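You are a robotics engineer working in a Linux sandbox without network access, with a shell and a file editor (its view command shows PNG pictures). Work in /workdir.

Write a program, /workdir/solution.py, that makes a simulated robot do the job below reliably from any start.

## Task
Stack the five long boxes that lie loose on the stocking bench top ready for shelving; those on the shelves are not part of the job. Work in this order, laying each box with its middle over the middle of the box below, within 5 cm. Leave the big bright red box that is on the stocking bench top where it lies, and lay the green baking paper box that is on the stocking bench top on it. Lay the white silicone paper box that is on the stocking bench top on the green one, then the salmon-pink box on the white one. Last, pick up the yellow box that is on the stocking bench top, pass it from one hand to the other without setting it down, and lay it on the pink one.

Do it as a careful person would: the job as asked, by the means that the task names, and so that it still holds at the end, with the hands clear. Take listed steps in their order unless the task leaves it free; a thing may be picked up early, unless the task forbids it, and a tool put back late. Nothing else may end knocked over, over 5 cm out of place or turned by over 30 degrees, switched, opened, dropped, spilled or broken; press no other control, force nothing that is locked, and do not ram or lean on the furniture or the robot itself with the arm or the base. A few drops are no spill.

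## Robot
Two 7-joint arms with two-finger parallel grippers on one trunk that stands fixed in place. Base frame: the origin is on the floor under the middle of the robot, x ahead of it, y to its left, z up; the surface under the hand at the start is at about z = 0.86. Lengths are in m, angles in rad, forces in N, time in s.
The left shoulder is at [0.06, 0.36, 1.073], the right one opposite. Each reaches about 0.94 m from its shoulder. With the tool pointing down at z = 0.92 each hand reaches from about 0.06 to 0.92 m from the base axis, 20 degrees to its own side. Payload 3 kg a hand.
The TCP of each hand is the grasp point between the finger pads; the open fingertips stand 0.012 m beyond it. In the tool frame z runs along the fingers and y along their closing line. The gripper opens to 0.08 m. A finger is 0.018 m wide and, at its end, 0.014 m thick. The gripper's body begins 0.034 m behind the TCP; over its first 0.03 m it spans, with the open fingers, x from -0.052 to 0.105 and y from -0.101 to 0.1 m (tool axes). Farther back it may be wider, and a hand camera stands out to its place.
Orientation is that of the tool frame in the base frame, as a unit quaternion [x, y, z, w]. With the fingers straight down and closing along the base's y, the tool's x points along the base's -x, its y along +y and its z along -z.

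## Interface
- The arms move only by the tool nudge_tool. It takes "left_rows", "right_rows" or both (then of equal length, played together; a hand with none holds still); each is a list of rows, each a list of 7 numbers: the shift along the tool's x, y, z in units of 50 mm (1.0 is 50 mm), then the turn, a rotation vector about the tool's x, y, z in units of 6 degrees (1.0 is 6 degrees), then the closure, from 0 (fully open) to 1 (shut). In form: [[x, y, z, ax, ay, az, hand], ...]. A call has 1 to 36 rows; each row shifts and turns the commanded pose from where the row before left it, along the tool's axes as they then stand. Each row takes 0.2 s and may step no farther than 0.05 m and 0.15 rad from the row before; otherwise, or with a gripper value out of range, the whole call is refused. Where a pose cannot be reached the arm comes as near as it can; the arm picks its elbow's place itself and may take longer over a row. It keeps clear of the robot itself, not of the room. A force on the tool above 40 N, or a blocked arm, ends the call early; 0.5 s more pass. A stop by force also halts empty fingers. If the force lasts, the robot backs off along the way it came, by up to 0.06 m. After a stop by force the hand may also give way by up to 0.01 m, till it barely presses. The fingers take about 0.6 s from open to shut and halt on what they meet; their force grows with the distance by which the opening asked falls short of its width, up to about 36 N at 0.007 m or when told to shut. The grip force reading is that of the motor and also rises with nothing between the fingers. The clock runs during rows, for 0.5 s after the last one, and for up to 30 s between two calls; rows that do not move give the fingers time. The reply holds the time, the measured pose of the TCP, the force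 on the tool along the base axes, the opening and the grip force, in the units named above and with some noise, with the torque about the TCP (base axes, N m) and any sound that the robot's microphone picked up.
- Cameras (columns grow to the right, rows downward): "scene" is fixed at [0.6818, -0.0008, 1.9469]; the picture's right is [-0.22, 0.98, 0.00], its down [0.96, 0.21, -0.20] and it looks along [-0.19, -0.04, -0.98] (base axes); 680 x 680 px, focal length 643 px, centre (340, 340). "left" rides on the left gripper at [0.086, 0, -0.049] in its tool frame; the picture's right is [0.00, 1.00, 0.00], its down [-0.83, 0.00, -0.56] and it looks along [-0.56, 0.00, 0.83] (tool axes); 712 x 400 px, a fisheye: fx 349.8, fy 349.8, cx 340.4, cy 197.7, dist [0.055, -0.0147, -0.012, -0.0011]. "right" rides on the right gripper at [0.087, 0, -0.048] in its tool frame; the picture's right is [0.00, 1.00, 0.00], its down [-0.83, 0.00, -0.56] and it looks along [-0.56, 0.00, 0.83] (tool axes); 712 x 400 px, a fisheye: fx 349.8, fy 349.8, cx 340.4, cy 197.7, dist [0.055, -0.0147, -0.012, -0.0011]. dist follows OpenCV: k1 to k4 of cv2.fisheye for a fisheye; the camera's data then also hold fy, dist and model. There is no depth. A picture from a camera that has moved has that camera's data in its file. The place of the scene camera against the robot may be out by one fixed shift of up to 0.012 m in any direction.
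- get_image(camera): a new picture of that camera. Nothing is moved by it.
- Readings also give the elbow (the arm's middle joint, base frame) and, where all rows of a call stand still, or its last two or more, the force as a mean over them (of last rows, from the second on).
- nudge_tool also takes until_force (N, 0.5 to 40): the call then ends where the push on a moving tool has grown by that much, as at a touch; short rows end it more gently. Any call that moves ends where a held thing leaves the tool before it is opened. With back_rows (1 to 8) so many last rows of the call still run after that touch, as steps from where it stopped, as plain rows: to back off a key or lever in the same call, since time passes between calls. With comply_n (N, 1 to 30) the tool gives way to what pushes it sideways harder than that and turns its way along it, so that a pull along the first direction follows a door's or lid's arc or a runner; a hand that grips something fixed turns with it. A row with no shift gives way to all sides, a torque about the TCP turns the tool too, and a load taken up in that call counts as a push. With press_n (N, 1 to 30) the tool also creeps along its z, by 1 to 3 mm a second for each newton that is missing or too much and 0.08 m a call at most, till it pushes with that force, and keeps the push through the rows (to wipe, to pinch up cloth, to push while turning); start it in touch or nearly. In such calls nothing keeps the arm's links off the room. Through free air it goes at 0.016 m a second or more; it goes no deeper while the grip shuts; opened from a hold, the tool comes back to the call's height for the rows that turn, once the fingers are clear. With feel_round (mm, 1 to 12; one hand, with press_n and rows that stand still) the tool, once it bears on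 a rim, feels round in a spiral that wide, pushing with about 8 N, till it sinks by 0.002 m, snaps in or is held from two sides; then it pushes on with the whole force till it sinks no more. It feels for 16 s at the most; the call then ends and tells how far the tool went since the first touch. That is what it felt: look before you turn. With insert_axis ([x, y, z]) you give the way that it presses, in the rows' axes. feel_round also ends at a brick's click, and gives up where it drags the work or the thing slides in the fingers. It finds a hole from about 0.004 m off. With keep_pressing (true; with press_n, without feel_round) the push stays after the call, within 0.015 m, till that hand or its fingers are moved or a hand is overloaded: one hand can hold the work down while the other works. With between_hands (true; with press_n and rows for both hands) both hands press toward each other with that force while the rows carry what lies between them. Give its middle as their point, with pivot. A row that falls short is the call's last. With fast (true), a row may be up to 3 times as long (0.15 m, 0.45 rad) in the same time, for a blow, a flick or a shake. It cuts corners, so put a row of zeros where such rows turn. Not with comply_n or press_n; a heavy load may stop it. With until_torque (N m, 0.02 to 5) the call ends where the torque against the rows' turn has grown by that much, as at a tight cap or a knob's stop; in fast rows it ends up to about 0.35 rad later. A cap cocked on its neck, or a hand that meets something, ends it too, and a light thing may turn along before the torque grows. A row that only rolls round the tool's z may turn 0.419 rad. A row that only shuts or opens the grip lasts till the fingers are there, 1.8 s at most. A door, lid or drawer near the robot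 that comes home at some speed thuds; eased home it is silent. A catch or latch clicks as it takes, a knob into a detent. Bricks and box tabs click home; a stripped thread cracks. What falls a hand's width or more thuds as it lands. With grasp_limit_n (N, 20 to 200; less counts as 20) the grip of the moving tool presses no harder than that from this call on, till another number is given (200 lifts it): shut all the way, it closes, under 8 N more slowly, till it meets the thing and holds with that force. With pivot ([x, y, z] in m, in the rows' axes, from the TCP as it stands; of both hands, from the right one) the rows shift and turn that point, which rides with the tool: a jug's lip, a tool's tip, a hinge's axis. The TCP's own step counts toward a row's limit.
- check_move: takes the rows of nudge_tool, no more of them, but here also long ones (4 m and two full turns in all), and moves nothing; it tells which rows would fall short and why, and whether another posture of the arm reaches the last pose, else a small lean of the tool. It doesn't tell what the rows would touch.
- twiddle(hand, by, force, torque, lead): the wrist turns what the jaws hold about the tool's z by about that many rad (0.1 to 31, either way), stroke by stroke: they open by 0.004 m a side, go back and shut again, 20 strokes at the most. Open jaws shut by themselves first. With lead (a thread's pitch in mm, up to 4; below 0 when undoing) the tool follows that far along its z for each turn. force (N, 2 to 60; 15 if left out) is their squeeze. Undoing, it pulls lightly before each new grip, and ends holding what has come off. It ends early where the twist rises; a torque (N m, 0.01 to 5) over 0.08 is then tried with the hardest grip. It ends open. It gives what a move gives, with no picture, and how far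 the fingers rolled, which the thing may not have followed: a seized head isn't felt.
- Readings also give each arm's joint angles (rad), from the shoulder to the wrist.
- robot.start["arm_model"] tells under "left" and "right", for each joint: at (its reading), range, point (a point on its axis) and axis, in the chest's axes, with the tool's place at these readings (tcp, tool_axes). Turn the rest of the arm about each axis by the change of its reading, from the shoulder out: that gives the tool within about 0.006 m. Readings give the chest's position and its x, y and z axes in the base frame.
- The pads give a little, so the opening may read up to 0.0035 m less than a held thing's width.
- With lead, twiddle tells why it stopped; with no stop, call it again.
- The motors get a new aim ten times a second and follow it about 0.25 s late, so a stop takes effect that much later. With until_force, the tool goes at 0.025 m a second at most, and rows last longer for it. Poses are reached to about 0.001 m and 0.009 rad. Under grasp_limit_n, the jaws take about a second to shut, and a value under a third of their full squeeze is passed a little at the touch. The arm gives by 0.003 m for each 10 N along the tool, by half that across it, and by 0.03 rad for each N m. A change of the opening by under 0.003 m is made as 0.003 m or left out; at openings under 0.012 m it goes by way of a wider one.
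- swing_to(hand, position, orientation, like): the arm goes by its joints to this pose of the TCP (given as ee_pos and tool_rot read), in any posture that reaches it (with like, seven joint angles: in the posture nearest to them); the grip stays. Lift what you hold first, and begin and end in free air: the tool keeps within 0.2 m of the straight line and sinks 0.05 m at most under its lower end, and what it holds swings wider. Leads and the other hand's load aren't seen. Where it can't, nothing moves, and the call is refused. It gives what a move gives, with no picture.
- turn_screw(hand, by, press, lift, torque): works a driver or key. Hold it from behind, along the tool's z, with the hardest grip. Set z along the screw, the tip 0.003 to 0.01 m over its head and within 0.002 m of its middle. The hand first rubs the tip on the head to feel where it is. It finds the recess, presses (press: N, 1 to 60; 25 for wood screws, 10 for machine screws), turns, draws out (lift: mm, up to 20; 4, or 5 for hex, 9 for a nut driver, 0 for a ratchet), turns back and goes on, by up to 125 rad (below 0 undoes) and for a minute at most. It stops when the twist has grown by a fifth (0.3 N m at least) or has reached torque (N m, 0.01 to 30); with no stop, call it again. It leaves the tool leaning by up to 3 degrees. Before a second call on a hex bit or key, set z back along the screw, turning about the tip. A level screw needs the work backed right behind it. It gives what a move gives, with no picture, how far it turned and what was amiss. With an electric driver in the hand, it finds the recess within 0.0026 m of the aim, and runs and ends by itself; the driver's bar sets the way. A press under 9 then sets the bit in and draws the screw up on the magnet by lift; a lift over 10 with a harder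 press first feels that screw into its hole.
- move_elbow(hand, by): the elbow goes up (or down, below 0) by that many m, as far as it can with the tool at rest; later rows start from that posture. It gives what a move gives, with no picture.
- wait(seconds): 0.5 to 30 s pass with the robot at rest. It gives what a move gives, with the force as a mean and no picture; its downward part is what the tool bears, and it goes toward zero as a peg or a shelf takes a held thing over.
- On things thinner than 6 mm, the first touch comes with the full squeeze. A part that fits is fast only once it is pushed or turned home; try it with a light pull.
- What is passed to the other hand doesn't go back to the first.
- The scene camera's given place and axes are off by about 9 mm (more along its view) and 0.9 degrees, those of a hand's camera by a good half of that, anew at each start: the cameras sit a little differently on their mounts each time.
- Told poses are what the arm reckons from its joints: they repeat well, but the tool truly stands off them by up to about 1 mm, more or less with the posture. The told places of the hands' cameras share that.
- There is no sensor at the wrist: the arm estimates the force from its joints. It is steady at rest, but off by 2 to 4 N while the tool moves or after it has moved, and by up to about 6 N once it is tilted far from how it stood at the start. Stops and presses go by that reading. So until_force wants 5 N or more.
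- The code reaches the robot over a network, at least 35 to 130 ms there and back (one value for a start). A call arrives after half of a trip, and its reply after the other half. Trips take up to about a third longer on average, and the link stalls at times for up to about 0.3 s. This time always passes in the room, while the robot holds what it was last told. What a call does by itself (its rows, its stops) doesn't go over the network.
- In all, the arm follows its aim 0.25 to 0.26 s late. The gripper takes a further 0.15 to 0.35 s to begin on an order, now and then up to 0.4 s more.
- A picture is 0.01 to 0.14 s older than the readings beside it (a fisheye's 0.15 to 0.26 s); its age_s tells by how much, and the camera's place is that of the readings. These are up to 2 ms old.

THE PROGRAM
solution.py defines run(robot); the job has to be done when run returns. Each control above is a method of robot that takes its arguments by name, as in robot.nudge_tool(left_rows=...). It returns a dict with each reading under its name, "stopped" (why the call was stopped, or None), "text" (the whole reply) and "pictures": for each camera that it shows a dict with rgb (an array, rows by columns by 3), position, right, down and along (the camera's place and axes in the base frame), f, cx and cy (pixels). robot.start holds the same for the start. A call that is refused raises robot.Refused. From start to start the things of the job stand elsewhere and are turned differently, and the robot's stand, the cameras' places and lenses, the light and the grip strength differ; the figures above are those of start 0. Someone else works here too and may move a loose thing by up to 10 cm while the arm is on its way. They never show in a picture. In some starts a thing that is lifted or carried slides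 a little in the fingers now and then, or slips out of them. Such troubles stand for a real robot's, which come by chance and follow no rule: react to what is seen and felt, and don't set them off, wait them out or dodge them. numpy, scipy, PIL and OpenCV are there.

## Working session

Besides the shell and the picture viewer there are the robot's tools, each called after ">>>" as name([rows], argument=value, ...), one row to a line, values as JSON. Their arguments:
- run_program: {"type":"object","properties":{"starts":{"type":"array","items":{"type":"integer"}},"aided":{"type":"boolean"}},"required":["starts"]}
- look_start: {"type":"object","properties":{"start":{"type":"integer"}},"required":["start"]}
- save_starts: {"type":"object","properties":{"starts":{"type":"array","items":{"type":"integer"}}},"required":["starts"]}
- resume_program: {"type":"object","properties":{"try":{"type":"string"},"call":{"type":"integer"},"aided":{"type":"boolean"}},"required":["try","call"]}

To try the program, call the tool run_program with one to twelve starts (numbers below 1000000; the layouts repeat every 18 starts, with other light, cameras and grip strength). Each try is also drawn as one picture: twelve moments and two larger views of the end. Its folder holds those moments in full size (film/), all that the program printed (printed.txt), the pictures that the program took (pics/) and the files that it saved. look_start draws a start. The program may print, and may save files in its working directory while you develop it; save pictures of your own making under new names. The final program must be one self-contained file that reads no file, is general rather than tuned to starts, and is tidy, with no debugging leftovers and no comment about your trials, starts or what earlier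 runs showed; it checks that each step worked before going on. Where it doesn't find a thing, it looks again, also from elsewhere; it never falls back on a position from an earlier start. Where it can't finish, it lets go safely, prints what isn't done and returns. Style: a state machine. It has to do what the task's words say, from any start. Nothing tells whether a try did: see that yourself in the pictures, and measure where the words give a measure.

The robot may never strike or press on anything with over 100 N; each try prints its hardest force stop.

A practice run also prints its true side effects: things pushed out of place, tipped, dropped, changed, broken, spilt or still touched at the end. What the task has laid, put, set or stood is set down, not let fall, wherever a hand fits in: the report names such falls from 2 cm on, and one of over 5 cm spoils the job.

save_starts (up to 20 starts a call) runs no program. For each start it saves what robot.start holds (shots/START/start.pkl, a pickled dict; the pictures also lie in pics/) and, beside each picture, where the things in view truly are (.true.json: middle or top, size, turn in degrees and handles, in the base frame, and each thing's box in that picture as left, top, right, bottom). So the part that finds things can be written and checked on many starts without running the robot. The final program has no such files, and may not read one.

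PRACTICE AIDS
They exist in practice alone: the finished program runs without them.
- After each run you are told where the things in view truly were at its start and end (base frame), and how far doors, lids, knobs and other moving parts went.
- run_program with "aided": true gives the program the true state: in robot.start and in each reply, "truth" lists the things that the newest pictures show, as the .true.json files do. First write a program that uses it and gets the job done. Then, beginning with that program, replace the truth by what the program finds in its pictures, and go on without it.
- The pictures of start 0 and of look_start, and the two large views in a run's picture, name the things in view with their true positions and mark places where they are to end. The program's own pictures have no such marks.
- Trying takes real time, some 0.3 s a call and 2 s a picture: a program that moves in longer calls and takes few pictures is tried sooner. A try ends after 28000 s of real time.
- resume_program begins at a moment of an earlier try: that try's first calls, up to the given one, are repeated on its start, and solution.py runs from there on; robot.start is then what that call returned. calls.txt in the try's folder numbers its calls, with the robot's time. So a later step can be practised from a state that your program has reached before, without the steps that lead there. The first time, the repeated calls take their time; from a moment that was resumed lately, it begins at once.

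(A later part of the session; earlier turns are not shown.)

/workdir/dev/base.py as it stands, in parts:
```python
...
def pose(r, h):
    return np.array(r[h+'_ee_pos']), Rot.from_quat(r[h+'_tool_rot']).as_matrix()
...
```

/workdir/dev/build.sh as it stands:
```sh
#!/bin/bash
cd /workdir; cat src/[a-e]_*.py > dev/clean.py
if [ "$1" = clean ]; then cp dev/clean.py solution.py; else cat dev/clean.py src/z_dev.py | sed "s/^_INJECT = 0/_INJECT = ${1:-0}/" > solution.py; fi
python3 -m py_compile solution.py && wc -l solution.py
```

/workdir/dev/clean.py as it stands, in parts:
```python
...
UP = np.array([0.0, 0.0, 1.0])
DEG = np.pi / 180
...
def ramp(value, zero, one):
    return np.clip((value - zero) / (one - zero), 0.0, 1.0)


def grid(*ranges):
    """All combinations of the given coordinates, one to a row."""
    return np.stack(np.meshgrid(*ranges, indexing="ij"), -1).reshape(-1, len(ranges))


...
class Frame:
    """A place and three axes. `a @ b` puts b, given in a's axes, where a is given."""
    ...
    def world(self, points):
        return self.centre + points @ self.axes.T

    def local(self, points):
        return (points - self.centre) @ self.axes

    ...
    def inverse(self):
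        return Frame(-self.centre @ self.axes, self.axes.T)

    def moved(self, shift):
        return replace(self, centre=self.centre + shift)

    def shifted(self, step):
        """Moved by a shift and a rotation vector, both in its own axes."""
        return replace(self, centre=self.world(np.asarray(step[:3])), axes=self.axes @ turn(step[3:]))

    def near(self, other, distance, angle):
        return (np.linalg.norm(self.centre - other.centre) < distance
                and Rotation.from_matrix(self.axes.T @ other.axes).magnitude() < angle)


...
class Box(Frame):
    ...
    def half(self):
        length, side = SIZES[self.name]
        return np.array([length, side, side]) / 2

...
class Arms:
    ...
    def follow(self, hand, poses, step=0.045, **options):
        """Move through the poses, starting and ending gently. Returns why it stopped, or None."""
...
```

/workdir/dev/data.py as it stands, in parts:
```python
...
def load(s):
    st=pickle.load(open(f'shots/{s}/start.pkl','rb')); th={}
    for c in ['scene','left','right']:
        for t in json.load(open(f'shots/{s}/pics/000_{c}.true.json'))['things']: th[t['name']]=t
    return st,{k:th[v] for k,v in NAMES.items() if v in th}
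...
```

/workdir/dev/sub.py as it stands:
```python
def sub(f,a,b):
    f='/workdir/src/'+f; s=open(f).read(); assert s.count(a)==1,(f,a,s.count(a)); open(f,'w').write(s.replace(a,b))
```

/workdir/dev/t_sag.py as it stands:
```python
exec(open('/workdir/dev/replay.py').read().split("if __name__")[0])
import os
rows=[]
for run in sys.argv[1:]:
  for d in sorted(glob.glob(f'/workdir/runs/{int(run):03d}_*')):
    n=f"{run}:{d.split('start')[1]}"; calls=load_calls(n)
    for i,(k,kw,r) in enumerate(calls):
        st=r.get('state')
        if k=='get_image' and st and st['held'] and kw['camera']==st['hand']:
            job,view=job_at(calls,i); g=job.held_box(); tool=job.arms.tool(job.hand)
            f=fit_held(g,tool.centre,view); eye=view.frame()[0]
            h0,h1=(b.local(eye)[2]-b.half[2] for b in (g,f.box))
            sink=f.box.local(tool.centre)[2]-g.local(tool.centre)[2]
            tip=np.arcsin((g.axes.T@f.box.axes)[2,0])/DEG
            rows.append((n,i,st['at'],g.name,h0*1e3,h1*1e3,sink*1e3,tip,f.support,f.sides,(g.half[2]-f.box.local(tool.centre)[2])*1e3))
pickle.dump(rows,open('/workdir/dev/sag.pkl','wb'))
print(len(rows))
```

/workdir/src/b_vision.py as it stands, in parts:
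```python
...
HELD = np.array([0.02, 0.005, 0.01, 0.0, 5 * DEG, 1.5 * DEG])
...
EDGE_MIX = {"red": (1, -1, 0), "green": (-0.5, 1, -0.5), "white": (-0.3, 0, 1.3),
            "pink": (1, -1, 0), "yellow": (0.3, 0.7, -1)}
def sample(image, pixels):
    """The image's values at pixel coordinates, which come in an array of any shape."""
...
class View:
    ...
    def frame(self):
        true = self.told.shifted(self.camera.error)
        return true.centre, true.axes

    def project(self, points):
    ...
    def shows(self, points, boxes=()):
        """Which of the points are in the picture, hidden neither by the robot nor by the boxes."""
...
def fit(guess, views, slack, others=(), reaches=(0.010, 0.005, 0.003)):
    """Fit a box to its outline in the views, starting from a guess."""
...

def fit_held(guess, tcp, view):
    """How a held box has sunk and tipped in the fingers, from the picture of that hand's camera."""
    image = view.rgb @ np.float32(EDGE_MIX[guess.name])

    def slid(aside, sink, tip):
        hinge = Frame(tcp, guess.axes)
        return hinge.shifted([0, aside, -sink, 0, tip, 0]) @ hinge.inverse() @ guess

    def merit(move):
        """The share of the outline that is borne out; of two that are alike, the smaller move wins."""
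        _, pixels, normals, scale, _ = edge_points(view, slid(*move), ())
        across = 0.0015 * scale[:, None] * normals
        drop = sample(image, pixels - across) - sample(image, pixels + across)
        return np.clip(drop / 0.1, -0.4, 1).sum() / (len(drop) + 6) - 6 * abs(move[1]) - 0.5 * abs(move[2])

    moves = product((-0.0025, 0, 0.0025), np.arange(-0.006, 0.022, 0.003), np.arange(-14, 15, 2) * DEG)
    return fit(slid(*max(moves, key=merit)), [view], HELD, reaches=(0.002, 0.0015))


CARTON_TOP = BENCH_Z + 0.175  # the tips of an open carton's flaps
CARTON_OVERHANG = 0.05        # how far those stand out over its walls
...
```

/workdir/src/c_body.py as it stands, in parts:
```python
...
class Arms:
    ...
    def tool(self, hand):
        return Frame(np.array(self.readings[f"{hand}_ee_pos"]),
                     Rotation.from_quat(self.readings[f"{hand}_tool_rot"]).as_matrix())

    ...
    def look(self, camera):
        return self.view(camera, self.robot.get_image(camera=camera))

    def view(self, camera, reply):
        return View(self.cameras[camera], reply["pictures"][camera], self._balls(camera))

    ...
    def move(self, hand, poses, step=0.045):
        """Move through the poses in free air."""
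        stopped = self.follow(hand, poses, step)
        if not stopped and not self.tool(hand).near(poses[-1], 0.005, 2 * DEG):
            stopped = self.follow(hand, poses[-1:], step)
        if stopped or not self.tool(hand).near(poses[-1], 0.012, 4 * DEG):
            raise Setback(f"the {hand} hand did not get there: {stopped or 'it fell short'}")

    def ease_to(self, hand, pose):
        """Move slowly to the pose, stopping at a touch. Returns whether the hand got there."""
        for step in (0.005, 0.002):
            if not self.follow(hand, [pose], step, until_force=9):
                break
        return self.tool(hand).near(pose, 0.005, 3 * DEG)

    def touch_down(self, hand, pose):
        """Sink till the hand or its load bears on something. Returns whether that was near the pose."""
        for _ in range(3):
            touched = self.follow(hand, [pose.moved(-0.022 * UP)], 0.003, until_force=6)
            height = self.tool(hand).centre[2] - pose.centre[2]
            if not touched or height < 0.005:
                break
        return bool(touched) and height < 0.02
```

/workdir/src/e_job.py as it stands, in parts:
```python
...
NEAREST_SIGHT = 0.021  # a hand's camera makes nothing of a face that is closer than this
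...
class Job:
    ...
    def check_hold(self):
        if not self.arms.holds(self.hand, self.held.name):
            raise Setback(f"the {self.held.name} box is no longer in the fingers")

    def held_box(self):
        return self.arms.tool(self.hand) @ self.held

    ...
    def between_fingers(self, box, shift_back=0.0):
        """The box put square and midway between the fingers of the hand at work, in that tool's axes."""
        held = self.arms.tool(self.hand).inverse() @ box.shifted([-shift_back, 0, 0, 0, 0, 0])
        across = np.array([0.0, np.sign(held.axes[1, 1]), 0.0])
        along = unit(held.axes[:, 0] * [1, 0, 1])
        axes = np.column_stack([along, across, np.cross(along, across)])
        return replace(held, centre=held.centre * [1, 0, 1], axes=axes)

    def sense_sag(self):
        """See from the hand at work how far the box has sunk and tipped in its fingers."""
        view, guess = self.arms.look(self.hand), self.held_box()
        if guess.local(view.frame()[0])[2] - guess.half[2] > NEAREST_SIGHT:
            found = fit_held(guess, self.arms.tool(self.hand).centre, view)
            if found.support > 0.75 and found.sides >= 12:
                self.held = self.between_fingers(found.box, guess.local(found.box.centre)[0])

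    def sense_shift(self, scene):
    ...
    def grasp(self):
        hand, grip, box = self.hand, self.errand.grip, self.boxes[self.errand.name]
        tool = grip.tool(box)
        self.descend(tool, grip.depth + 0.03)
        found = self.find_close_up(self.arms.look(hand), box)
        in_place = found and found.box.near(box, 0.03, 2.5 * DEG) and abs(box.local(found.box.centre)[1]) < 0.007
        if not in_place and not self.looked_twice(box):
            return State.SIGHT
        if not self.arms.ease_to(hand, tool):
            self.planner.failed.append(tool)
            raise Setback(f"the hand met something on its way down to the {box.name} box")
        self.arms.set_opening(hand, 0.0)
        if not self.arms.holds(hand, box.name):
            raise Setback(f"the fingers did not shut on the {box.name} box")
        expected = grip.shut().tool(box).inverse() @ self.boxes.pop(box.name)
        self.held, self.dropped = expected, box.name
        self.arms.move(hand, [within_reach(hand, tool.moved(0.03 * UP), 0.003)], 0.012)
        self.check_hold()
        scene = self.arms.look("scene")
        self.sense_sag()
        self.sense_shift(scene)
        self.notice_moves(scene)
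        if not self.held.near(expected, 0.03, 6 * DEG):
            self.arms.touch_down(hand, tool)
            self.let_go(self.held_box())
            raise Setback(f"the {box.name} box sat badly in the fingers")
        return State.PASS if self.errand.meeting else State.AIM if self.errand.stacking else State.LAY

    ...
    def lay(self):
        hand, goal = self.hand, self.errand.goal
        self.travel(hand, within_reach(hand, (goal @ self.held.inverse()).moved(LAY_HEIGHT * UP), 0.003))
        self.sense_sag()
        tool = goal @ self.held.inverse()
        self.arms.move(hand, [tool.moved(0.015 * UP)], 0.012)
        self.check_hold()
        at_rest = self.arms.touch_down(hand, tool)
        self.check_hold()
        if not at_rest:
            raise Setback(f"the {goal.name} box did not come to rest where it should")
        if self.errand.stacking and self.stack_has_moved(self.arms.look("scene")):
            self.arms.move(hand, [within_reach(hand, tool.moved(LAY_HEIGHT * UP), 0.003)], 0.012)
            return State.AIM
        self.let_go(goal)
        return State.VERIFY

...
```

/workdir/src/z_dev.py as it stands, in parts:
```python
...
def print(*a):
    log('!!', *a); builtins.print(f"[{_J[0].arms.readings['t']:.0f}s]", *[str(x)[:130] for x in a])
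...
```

View /workdir/dev/a.png

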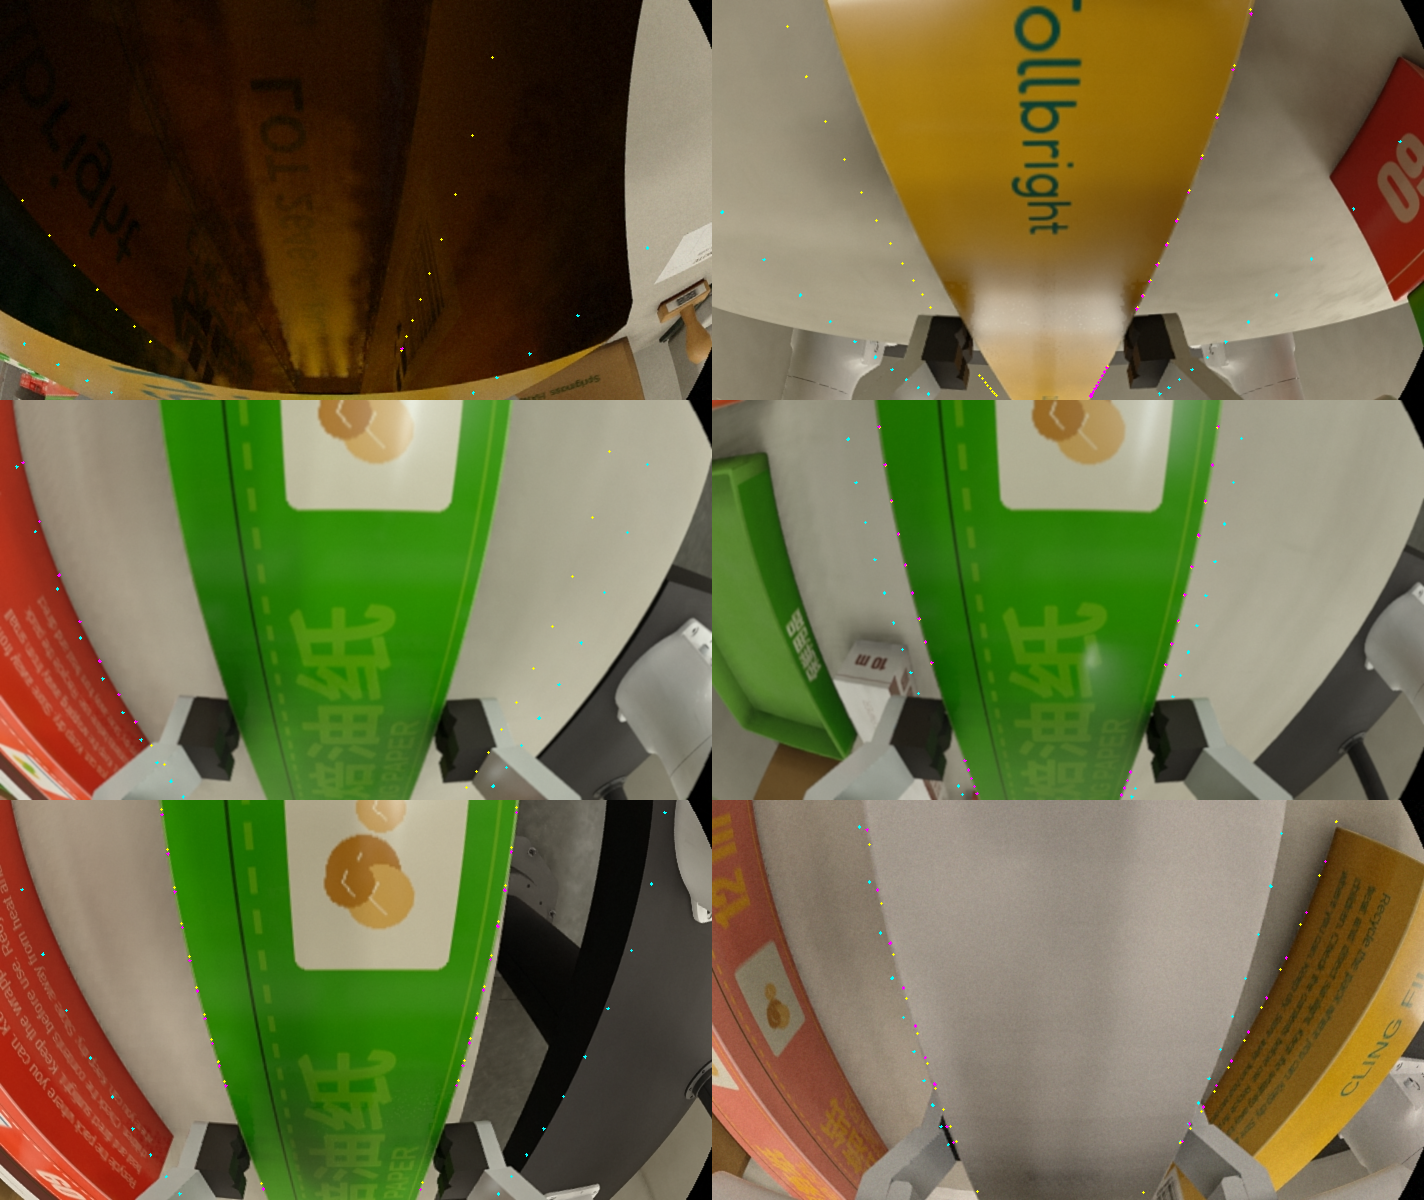

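```bash
cd /workdir; cat > dev/e1.py <<'EOF'
exec(open('dev/sub.py').read())
s=open('src/b_vision.py').read()
old=s[s.index('def fit_held('):s.index('CARTON_TOP = ')]
sub('b_vision.py', old, '''def fit_held(guess, tcp, view):
    """How a held box has sunk and tipped in the fingers, from the picture of that hand's camera."""
    hinge = Frame(tcp, guess.axes)
    moves = grid([-0.0025, 0, 0.0025], np.arange(-0.006, 0.037, 0.003), np.arange(-14, 15, 2) * DEG)
    boxes = [hinge.shifted([0, aside, -sink, 0, tip, 0]) @ hinge.inverse() @ guess for aside, sink, tip in moves]
    rim = grid(np.linspace(-0.95, 0.95, 90), [-1, 1], [1]) * guess.half
    inside, outside = (np.array([box.world(rim + np.sign(rim) * [0, margin, 0]) for box in boxes])
                       for margin in (-0.0015, 0.0015))
    image, seen = view.rgb @ np.float32(EDGE_MIX[guess.name]), view.shows(outside)
    drop = sample(image, view.project(inside)) - sample(image, view.project(outside))
    borne_out = np.sum(np.clip(drop / 0.08, -0.4, 1) * seen, 1) / (seen.sum(1) + 6)
    doubt = 0.1 * ramp(np.abs(moves[:, 1]), 0, 0.008) + 0.12 * ramp(np.abs(moves[:, 2]), 0, 4 * DEG)
    return fit(boxes[np.argmax(borne_out - doubt)], [view], HELD, reaches=(0.002, 0.0015))


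''')
sub('e_job.py','''        view, guess = self.arms.look(self.hand), self.held_box()
        if guess.local(view.frame()[0])[2] - guess.half[2] > NEAREST_SIGHT:
            found = fit_held(guess, self.arms.tool(self.hand).centre, view)
            if found.support > 0.75 and found.sides >= 12:
                self.held = self.between_fingers(found.box, guess.local(found.box.centre)[0])
''','''        view, guess = self.arms.look(self.hand), self.held_box()
        found = fit_held(guess, self.arms.tool(self.hand).centre, view)
        distance = found.box.local(view.frame()[0])[2] - guess.half[2]
        if distance > NEAREST_SIGHT and found.support > 0.75 and found.sides >= 12:
            self.held = self.between_fingers(found.box, guess.local(found.box.centre)[0])
''')
sub('e_job.py','''        if not self.held.near(expected, 0.03, 6 * DEG):
''','''        if not self.held.near(expected, 0.03, 6 * DEG) or expected.local(self.held.centre)[2] < -0.014:
''')
sub('e_job.py','''        self.arms.move(hand, [tool.moved(0.015 * UP)], 0.012)
        self.check_hold()
        at_rest = self.arms.touch_down(hand, tool)
''','''        self.arms.ease_to(hand, tool.moved(0.012 * UP))
        self.check_hold()
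        at_rest = self.arms.touch_down(hand, tool, 0.035)
''')
sub('c_body.py','''    def touch_down(self, hand, pose):
        """Sink till the hand or its load bears on something. Returns whether that was near the pose."""
''','''    def touch_down(self, hand, pose, leeway=0.02):
        """Sink till the hand or its load bears on something. Returns whether that was near the pose."""
''')
sub('c_body.py','return bool(touched) and height < 0.02','return bool(touched) and height < leeway')
EOF
python3 dev/e1.py; dev/build.sh; sed -i "s#'/workdir/dev/sag.pkl'#'/workdir/dev/sag%s.pkl'%sys.argv[1]#" dev/t_sag.py; export OMP_NUM_THREADS=1 OPENBLAS_NUM_THREADS=1; (timeout 550 python3 dev/t_sag.py 28 29 & timeout 550 python3 dev/t_sag.py 30 31; wait); cat > dev/t_sag2.py <<'EOF'
import pickle,numpy as np
rows=pickle.load(open('/workdir/dev/sag28.pkl','rb'))+pickle.load(open('/workdir/dev/sag30.pkl','rb'))
acc=[r for r in rows if r[5]>21 and r[8]>.75 and r[9]>=12]
print('accepted',len(acc),'of',len(rows))
f=lambda r:print(r[0],r[1],r[2],r[3],'h0 %.0f h1 %.0f sink %.0f tip %.1f sup %.2f sides %d depth %.0f'%r[4:])
for r in acc:
    if abs(r[6])>4 or abs(r[7])>2: f(r)
print('rejected with large sink')
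for r in rows:
    if r not in acc and r[6]>8: f(r)
EOF
python3 dev/t_sag2.py
```

```text
1776 solution.py
321
327
accepted 430 of 648
28:54 66 grasp white h0 28 h1 50 sink 24 tip -0.6 sup 0.90 sides 19 depth -1
28:54 106 grasp pink h0 27 h1 23 sink -6 tip -1.0 sup 0.94 sides 15 depth 29
28:58 76 grasp green h0 25 h1 58 sink 33 tip 0.1 sup 1.00 sides 27 depth -10
28:58 90 grasp green h0 26 h1 59 sink 34 tip 0.1 sup 1.00 sides 27 depth -11
28:58 93 aim green h0 25 h1 59 sink 34 tip -0.0 sup 1.00 sides 27 depth -11
28:58 95 lay green h0 49 h1 59 sink 10 tip -0.1 sup 1.00 sides 27 depth -11
28:61 31 grasp green h0 23 h1 46 sink 23 tip -0.2 sup 1.00 sides 18 depth 0
28:61 95 grasp yellow h0 13 h1 39 sink 26 tip 0.4 sup 1.00 sides 45 depth -8
28:62 58 grasp pink h0 30 h1 52 sink 21 tip -0.0 sup 1.00 sides 22 depth 2
28:62 63 lay pink h0 53 h1 57 sink 4 tip -0.0 sup 0.92 sides 22 depth -3
29:73 14 grasp green h0 25 h1 57 sink 32 tip -0.1 sup 1.00 sides 24 depth -9
29:73 72 lay white h0 24 h1 22 sink -4 tip -1.1 sup 1.00 sides 15 depth 27
31:210 102 grasp yellow h0 11 h1 33 sink 23 tip 0.4 sup 0.95 sides 40 depth -5
31:210 111 lay yellow h0 11 h1 33 sink 23 tip 0.6 sup 1.00 sides 42 depth -5
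31:210 115 lay yellow h0 11 h1 28 sink 19 tip 0.8 sup 1.00 sides 37 depth -1
31:213 55 aim white h0 33 h1 40 sink -2 tip -5.6 sup 0.80 sides 16 depth 18
31:228 35 grasp white h0 33 h1 30 sink -6 tip -1.9 sup 0.77 sides 17 depth 29
31:228 38 aim white h0 30 h1 34 sink 7 tip 2.3 sup 0.86 sides 18 depth 22
31:229 80 grasp white h0 32 h1 25 sink -6 tip 0.6 sup 0.89 sides 16 depth 29
31:229 83 aim white h0 25 h1 31 sink 5 tip -0.8 sup 0.86 sides 18 depth 24
31:230 82 lay pink h0 20 h1 27 sink 7 tip -0.4 sup 0.85 sides 17 depth 16
rejected with large sink
28:56 94 aim yellow h0 13 h1 25 sink 16 tip 2.6 sup 0.16 sides 5 depth 1
28:56 96 lay yellow h0 12 h1 20 sink 9 tip 0.5 sup 0.14 sides 3 depth 9
28:57 130 aim yellow h0 3 h1 27 sink 24 tip -0.0 sup 0.00 sides 0 depth -7
28:57 132 lay yellow h0 3 h1 21 sink 18 tip -0.0 sup 0.00 sides 0 depth -1
28:58 154 grasp yellow h0 8 h1 35 sink 27 tip -0.0 sup 0.00 sides 0 depth -9
28:61 111 aim yellow h0 8 h1 29 sink 21 tip 0.0 sup 0.00 sides 0 depth -3
28:62 111 lay yellow h0 16 h1 25 sink 9 tip 0.0 sup 0.00 sides 0 depth 6
28:69 111 aim yellow h0 4 h1 28 sink 24 tip -0.0 sup 0.00 sides 0 depth -4
28:69 113 lay yellow h0 4 h1 28 sink 24 tip -0.0 sup 0.00 sides 0 depth -4
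28:71 78 grasp yellow h0 4 h1 16 sink 12 tip 0.0 sup 0.00 sides 0 depth 6
28:71 94 aim yellow h0 -1 h1 23 sink 24 tip 0.0 sup 0.00 sides 0 depth -7
28:71 96 lay yellow h0 -1 h1 21 sink 25 tip 2.4 sup 0.05 sides 1 depth -9
29:81 163 grasp yellow h0 8 h1 20 sink 17 tip -2.9 sup 0.12 sides 4 depth 1
29:83 95 aim yellow h0 9 h1 30 sink 21 tip 0.0 sup 0.00 sides 0 depth -4
30:198 132 lay yellow h0 12 h1 30 sink 18 tip 0.0 sup 0.00 sides 0 depth -3
30:199 113 aim yellow h0 9 h1 30 sink 21 tip 0.0 sup 0.00 sides 0 depth -3
30:199 115 lay yellow h0 9 h1 30 sink 21 tip 0.0 sup 0.00 sides 0 depth -3
30:201 114 grasp yellow h0 1 h1 28 sink 27 tip 0.0 sup 0.00 sides 0 depth -9
30:203 96 lay yellow h0 12 h1 20 sink 9 tip 1.0 sup 0.19 sides 4 depth 10
30:208 114 aim yellow h0 7 h1 28 sink 21 tip -0.0 sup 0.00 sides 0 depth -7
30:208 116 lay yellow h0 8 h1 29 sink 21 tip 0.0 sup 0.00 sides 0 depth -7
31:228 80 grasp yellow h0 3 h1 40 sink 36 tip -0.9 sup 0.04 sides 2 depth -18
31:229 123 grasp yellow h0 10 h1 28 sink 17 tip 0.5 sup 0.03 sides 1 depth 1
31:230 120 grasp yellow h0 5 h1 32 sink 27 tip 0.0 sup 0.00 sides 0 depth -9
31:233 96 lay yellow h0 6 h1 27 sink 21 tip 0.0 sup 0.00 sides 0 depth -5
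```

```bash
cd /workdir; cat > dev/e1.py <<'EOF'
exec(open('dev/sub.py').read())
sub('e_job.py','''        self.arms.ease_to(hand, tool.moved(0.012 * UP))
''','''        self.arms.follow(hand, [tool.moved(0.012 * UP)], 0.005, until_force=9)
''')
EOF
python3 dev/e1.py; dev/build.sh; python3 - <<'EOF'
import pickle
for s in ('031_start230','031_start229'):
    calls=pickle.load(open(f'/workdir/runs/{s}/calls.pkl','rb'))
print(calls[10][2]['text'][:900])
EOF
grep -v '^survey' runs/031_start230/log.txt | cut -c1-170 | sed -n '14,42p'
```

```text
1776 solution.py
t: 22.8
left_ee_pos: [0.37, 0.5799, 1.1995]
left_tool_rot: [0.707, 0.707, 0.0, 0.0]
left_contact_force: [-3.9, 1.2, -0.4]
left_ft_torque: [0.02, -0.42, -0.05]
left_gripper_width: 0.08
left_grasp_force: 0.0
left_joint angles: [0.215, -0.728, -0.602, 2.271, -0.387, 1.508, -1.803]
left_elbow: [-0.0861, 0.4402, 1.3539]
right_ee_pos: [0.5093, -0.2869, 0.9027]
right_tool_rot: [0.813, -0.583, 0.003, 0.0]
right_contact_force: [1.2, 1.6, 0.3]
right_ft_torque: [-0.22, 0.23, -0.06]
right_gripper_width: 0.08
right_grasp_force: 0.1
right_joint angles: [0.36, 0.021, -0.197, 2.548, 0.003, 0.569, -1.738]
right_elbow: [0.148, -0.3441, 1.387]
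right joints allow a turn about the tool's z of: [3.665, -1.745]
chest position: [-0.0, -0.0, 1.073]
chest axes: [[1.0, 0.0, 0.0], [0.0, 1.0, 0.0], [0.0, 0.0, 1.0]]
verify    t80 call47 cpu0.1 w(0.708,-0.311,1.005,-98,0.0)
plan      t80 call47 cpu0.5 pink left aside c0.8 grip[1.0, 0.0, 0.023, 0.08, 0.0, 0.0] goal [0.56  0.    0.888] 90 meet None
sight     t89 call50 cpu0.8 p(0.808,0.131,0.887,90,0.0)
grasp     t99 call57 cpu0.2 held p(0.809,0.132,0.920,90,0.2) F17.3 q[0.45, 0.979, -0.29, 0.96, 0.255, 1.234, -1.368]
   stop call 58 stopped in row 6 (left hand): the held thing left the tool; the commanded pose is now the  at [0.7199, 0.0857, 0.9852] F [-0.4, 3.6, -1.8]
!! Setback in lay: the left hand did not get there: stopped in row 6 (left hand): the held thing left the tool; the commanded pose is now the measured one
recover   t106 call60 cpu0.0 
plan      t110 call62 cpu1.2 pink left pull c1.4 press1,0,0 by [0.04 0.   0.  ]
sight     t117 call64 cpu0.3 p(0.754,0.109,0.887,-86,0.0)
   stop call 66 stopped in row 9 (left hand): the force on the tool changed by as much as was asked; the c at [0.7451, 0.1085, 0.9272] F [1.3, 0.9, 0.8]
pull      t127 call69 cpu0.0 p(0.795,0.115,0.887,-86,0.0)
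verify    t129 call71 cpu0.1 p(0.793,0.113,0.887,-86,0.0)
plan      t129 call71 cpu0.5 pink left aside c0.6 grip[-1.0, 0.0, 0.023, 0.08, 0.0, 0.0] goal [0.56  0.    0.888] -90 meet None
sight     t133 call73 cpu0.2 p(0.794,0.116,0.887,-87,0.0)
grasp     t144 call80 cpu0.9 held p(0.795,0.116,0.918,-86,0.2) F17.7 q[0.656, 1.0, -0.602, 1.038, 0.531, 1.241, -1.395]
   stop call 84 stopped in row 9 (left hand): the force on the tool changed by as much as was asked; the c at [0.5607, -0.0004, 0.8921] F [2.0, 1.2, -3.5]
lay       t156 call86 cpu0.3 p(0.560,0.000,0.887,-90,0.0)
verify    t158 call88 cpu0.1 p(0.564,-0.001,0.887,-91,0.0)
plan      t158 call88 cpu0.0 pink right stack c0.3 grip[1.0, 0.0, 0.023, 0.08, 0.0, 0.0] goal [ 0.708 -0.311  1.058] -98 meet None
sight     t167 call91 cpu0.4 p(0.563,-0.002,0.887,-91,0.0)
grasp     t177 call98 cpu1.1 held p(0.564,-0.000,0.918,-91,0.4) F17.3 q[0.344, 0.396, 0.288, 1.946, -0.145, 0.822, -0.841]
aim       t182 call101 cpu1.4 held p(0.550,-0.290,1.099,-98,0.4) F16.9 q[0.017, -0.185, 0.11, 2.187, 0.031, 1.14, -1.312]
   stop call 105 stopped in row 10 (right hand): the force on the tool changed by as much as was asked; the at [0.7091, -0.3158, 1.0627] F [0.3, -0.9, -1.2]
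lay       t196 call108 cpu1.3 p(0.708,-0.311,1.058,-98,0.0)
verify    t198 call110 cpu0.1 p(0.711,-0.314,1.058,-98,0.0)
plan      t198 call110 cpu0.1 yellow left stack c3.3 grip[-1.0, 0.047, 0.018, 0.08, 14.0, 0.0] goal [ 0.711 -0.314  1.11 ] -98 meet [0.62 0.12 0.96]
sight     t205 call113 cpu0.3 y(0.687,0.196,0.885,-92,0.0)
grasp     t216 call120 cpu0.2 held y(0.687,0.196,0.915,-92,0.2) F20.6 q[2.318, -0.817, -2.042, 1.855, -0.597, 0.909, -1.11]
pass_over t242 call133 cpu0.3 held y(0.619,0.118,0.947,-90,1.1) F20.5 q[0.365, 0.569, 0.319, 1.642, 0.033, 0.815, -0.97]
```

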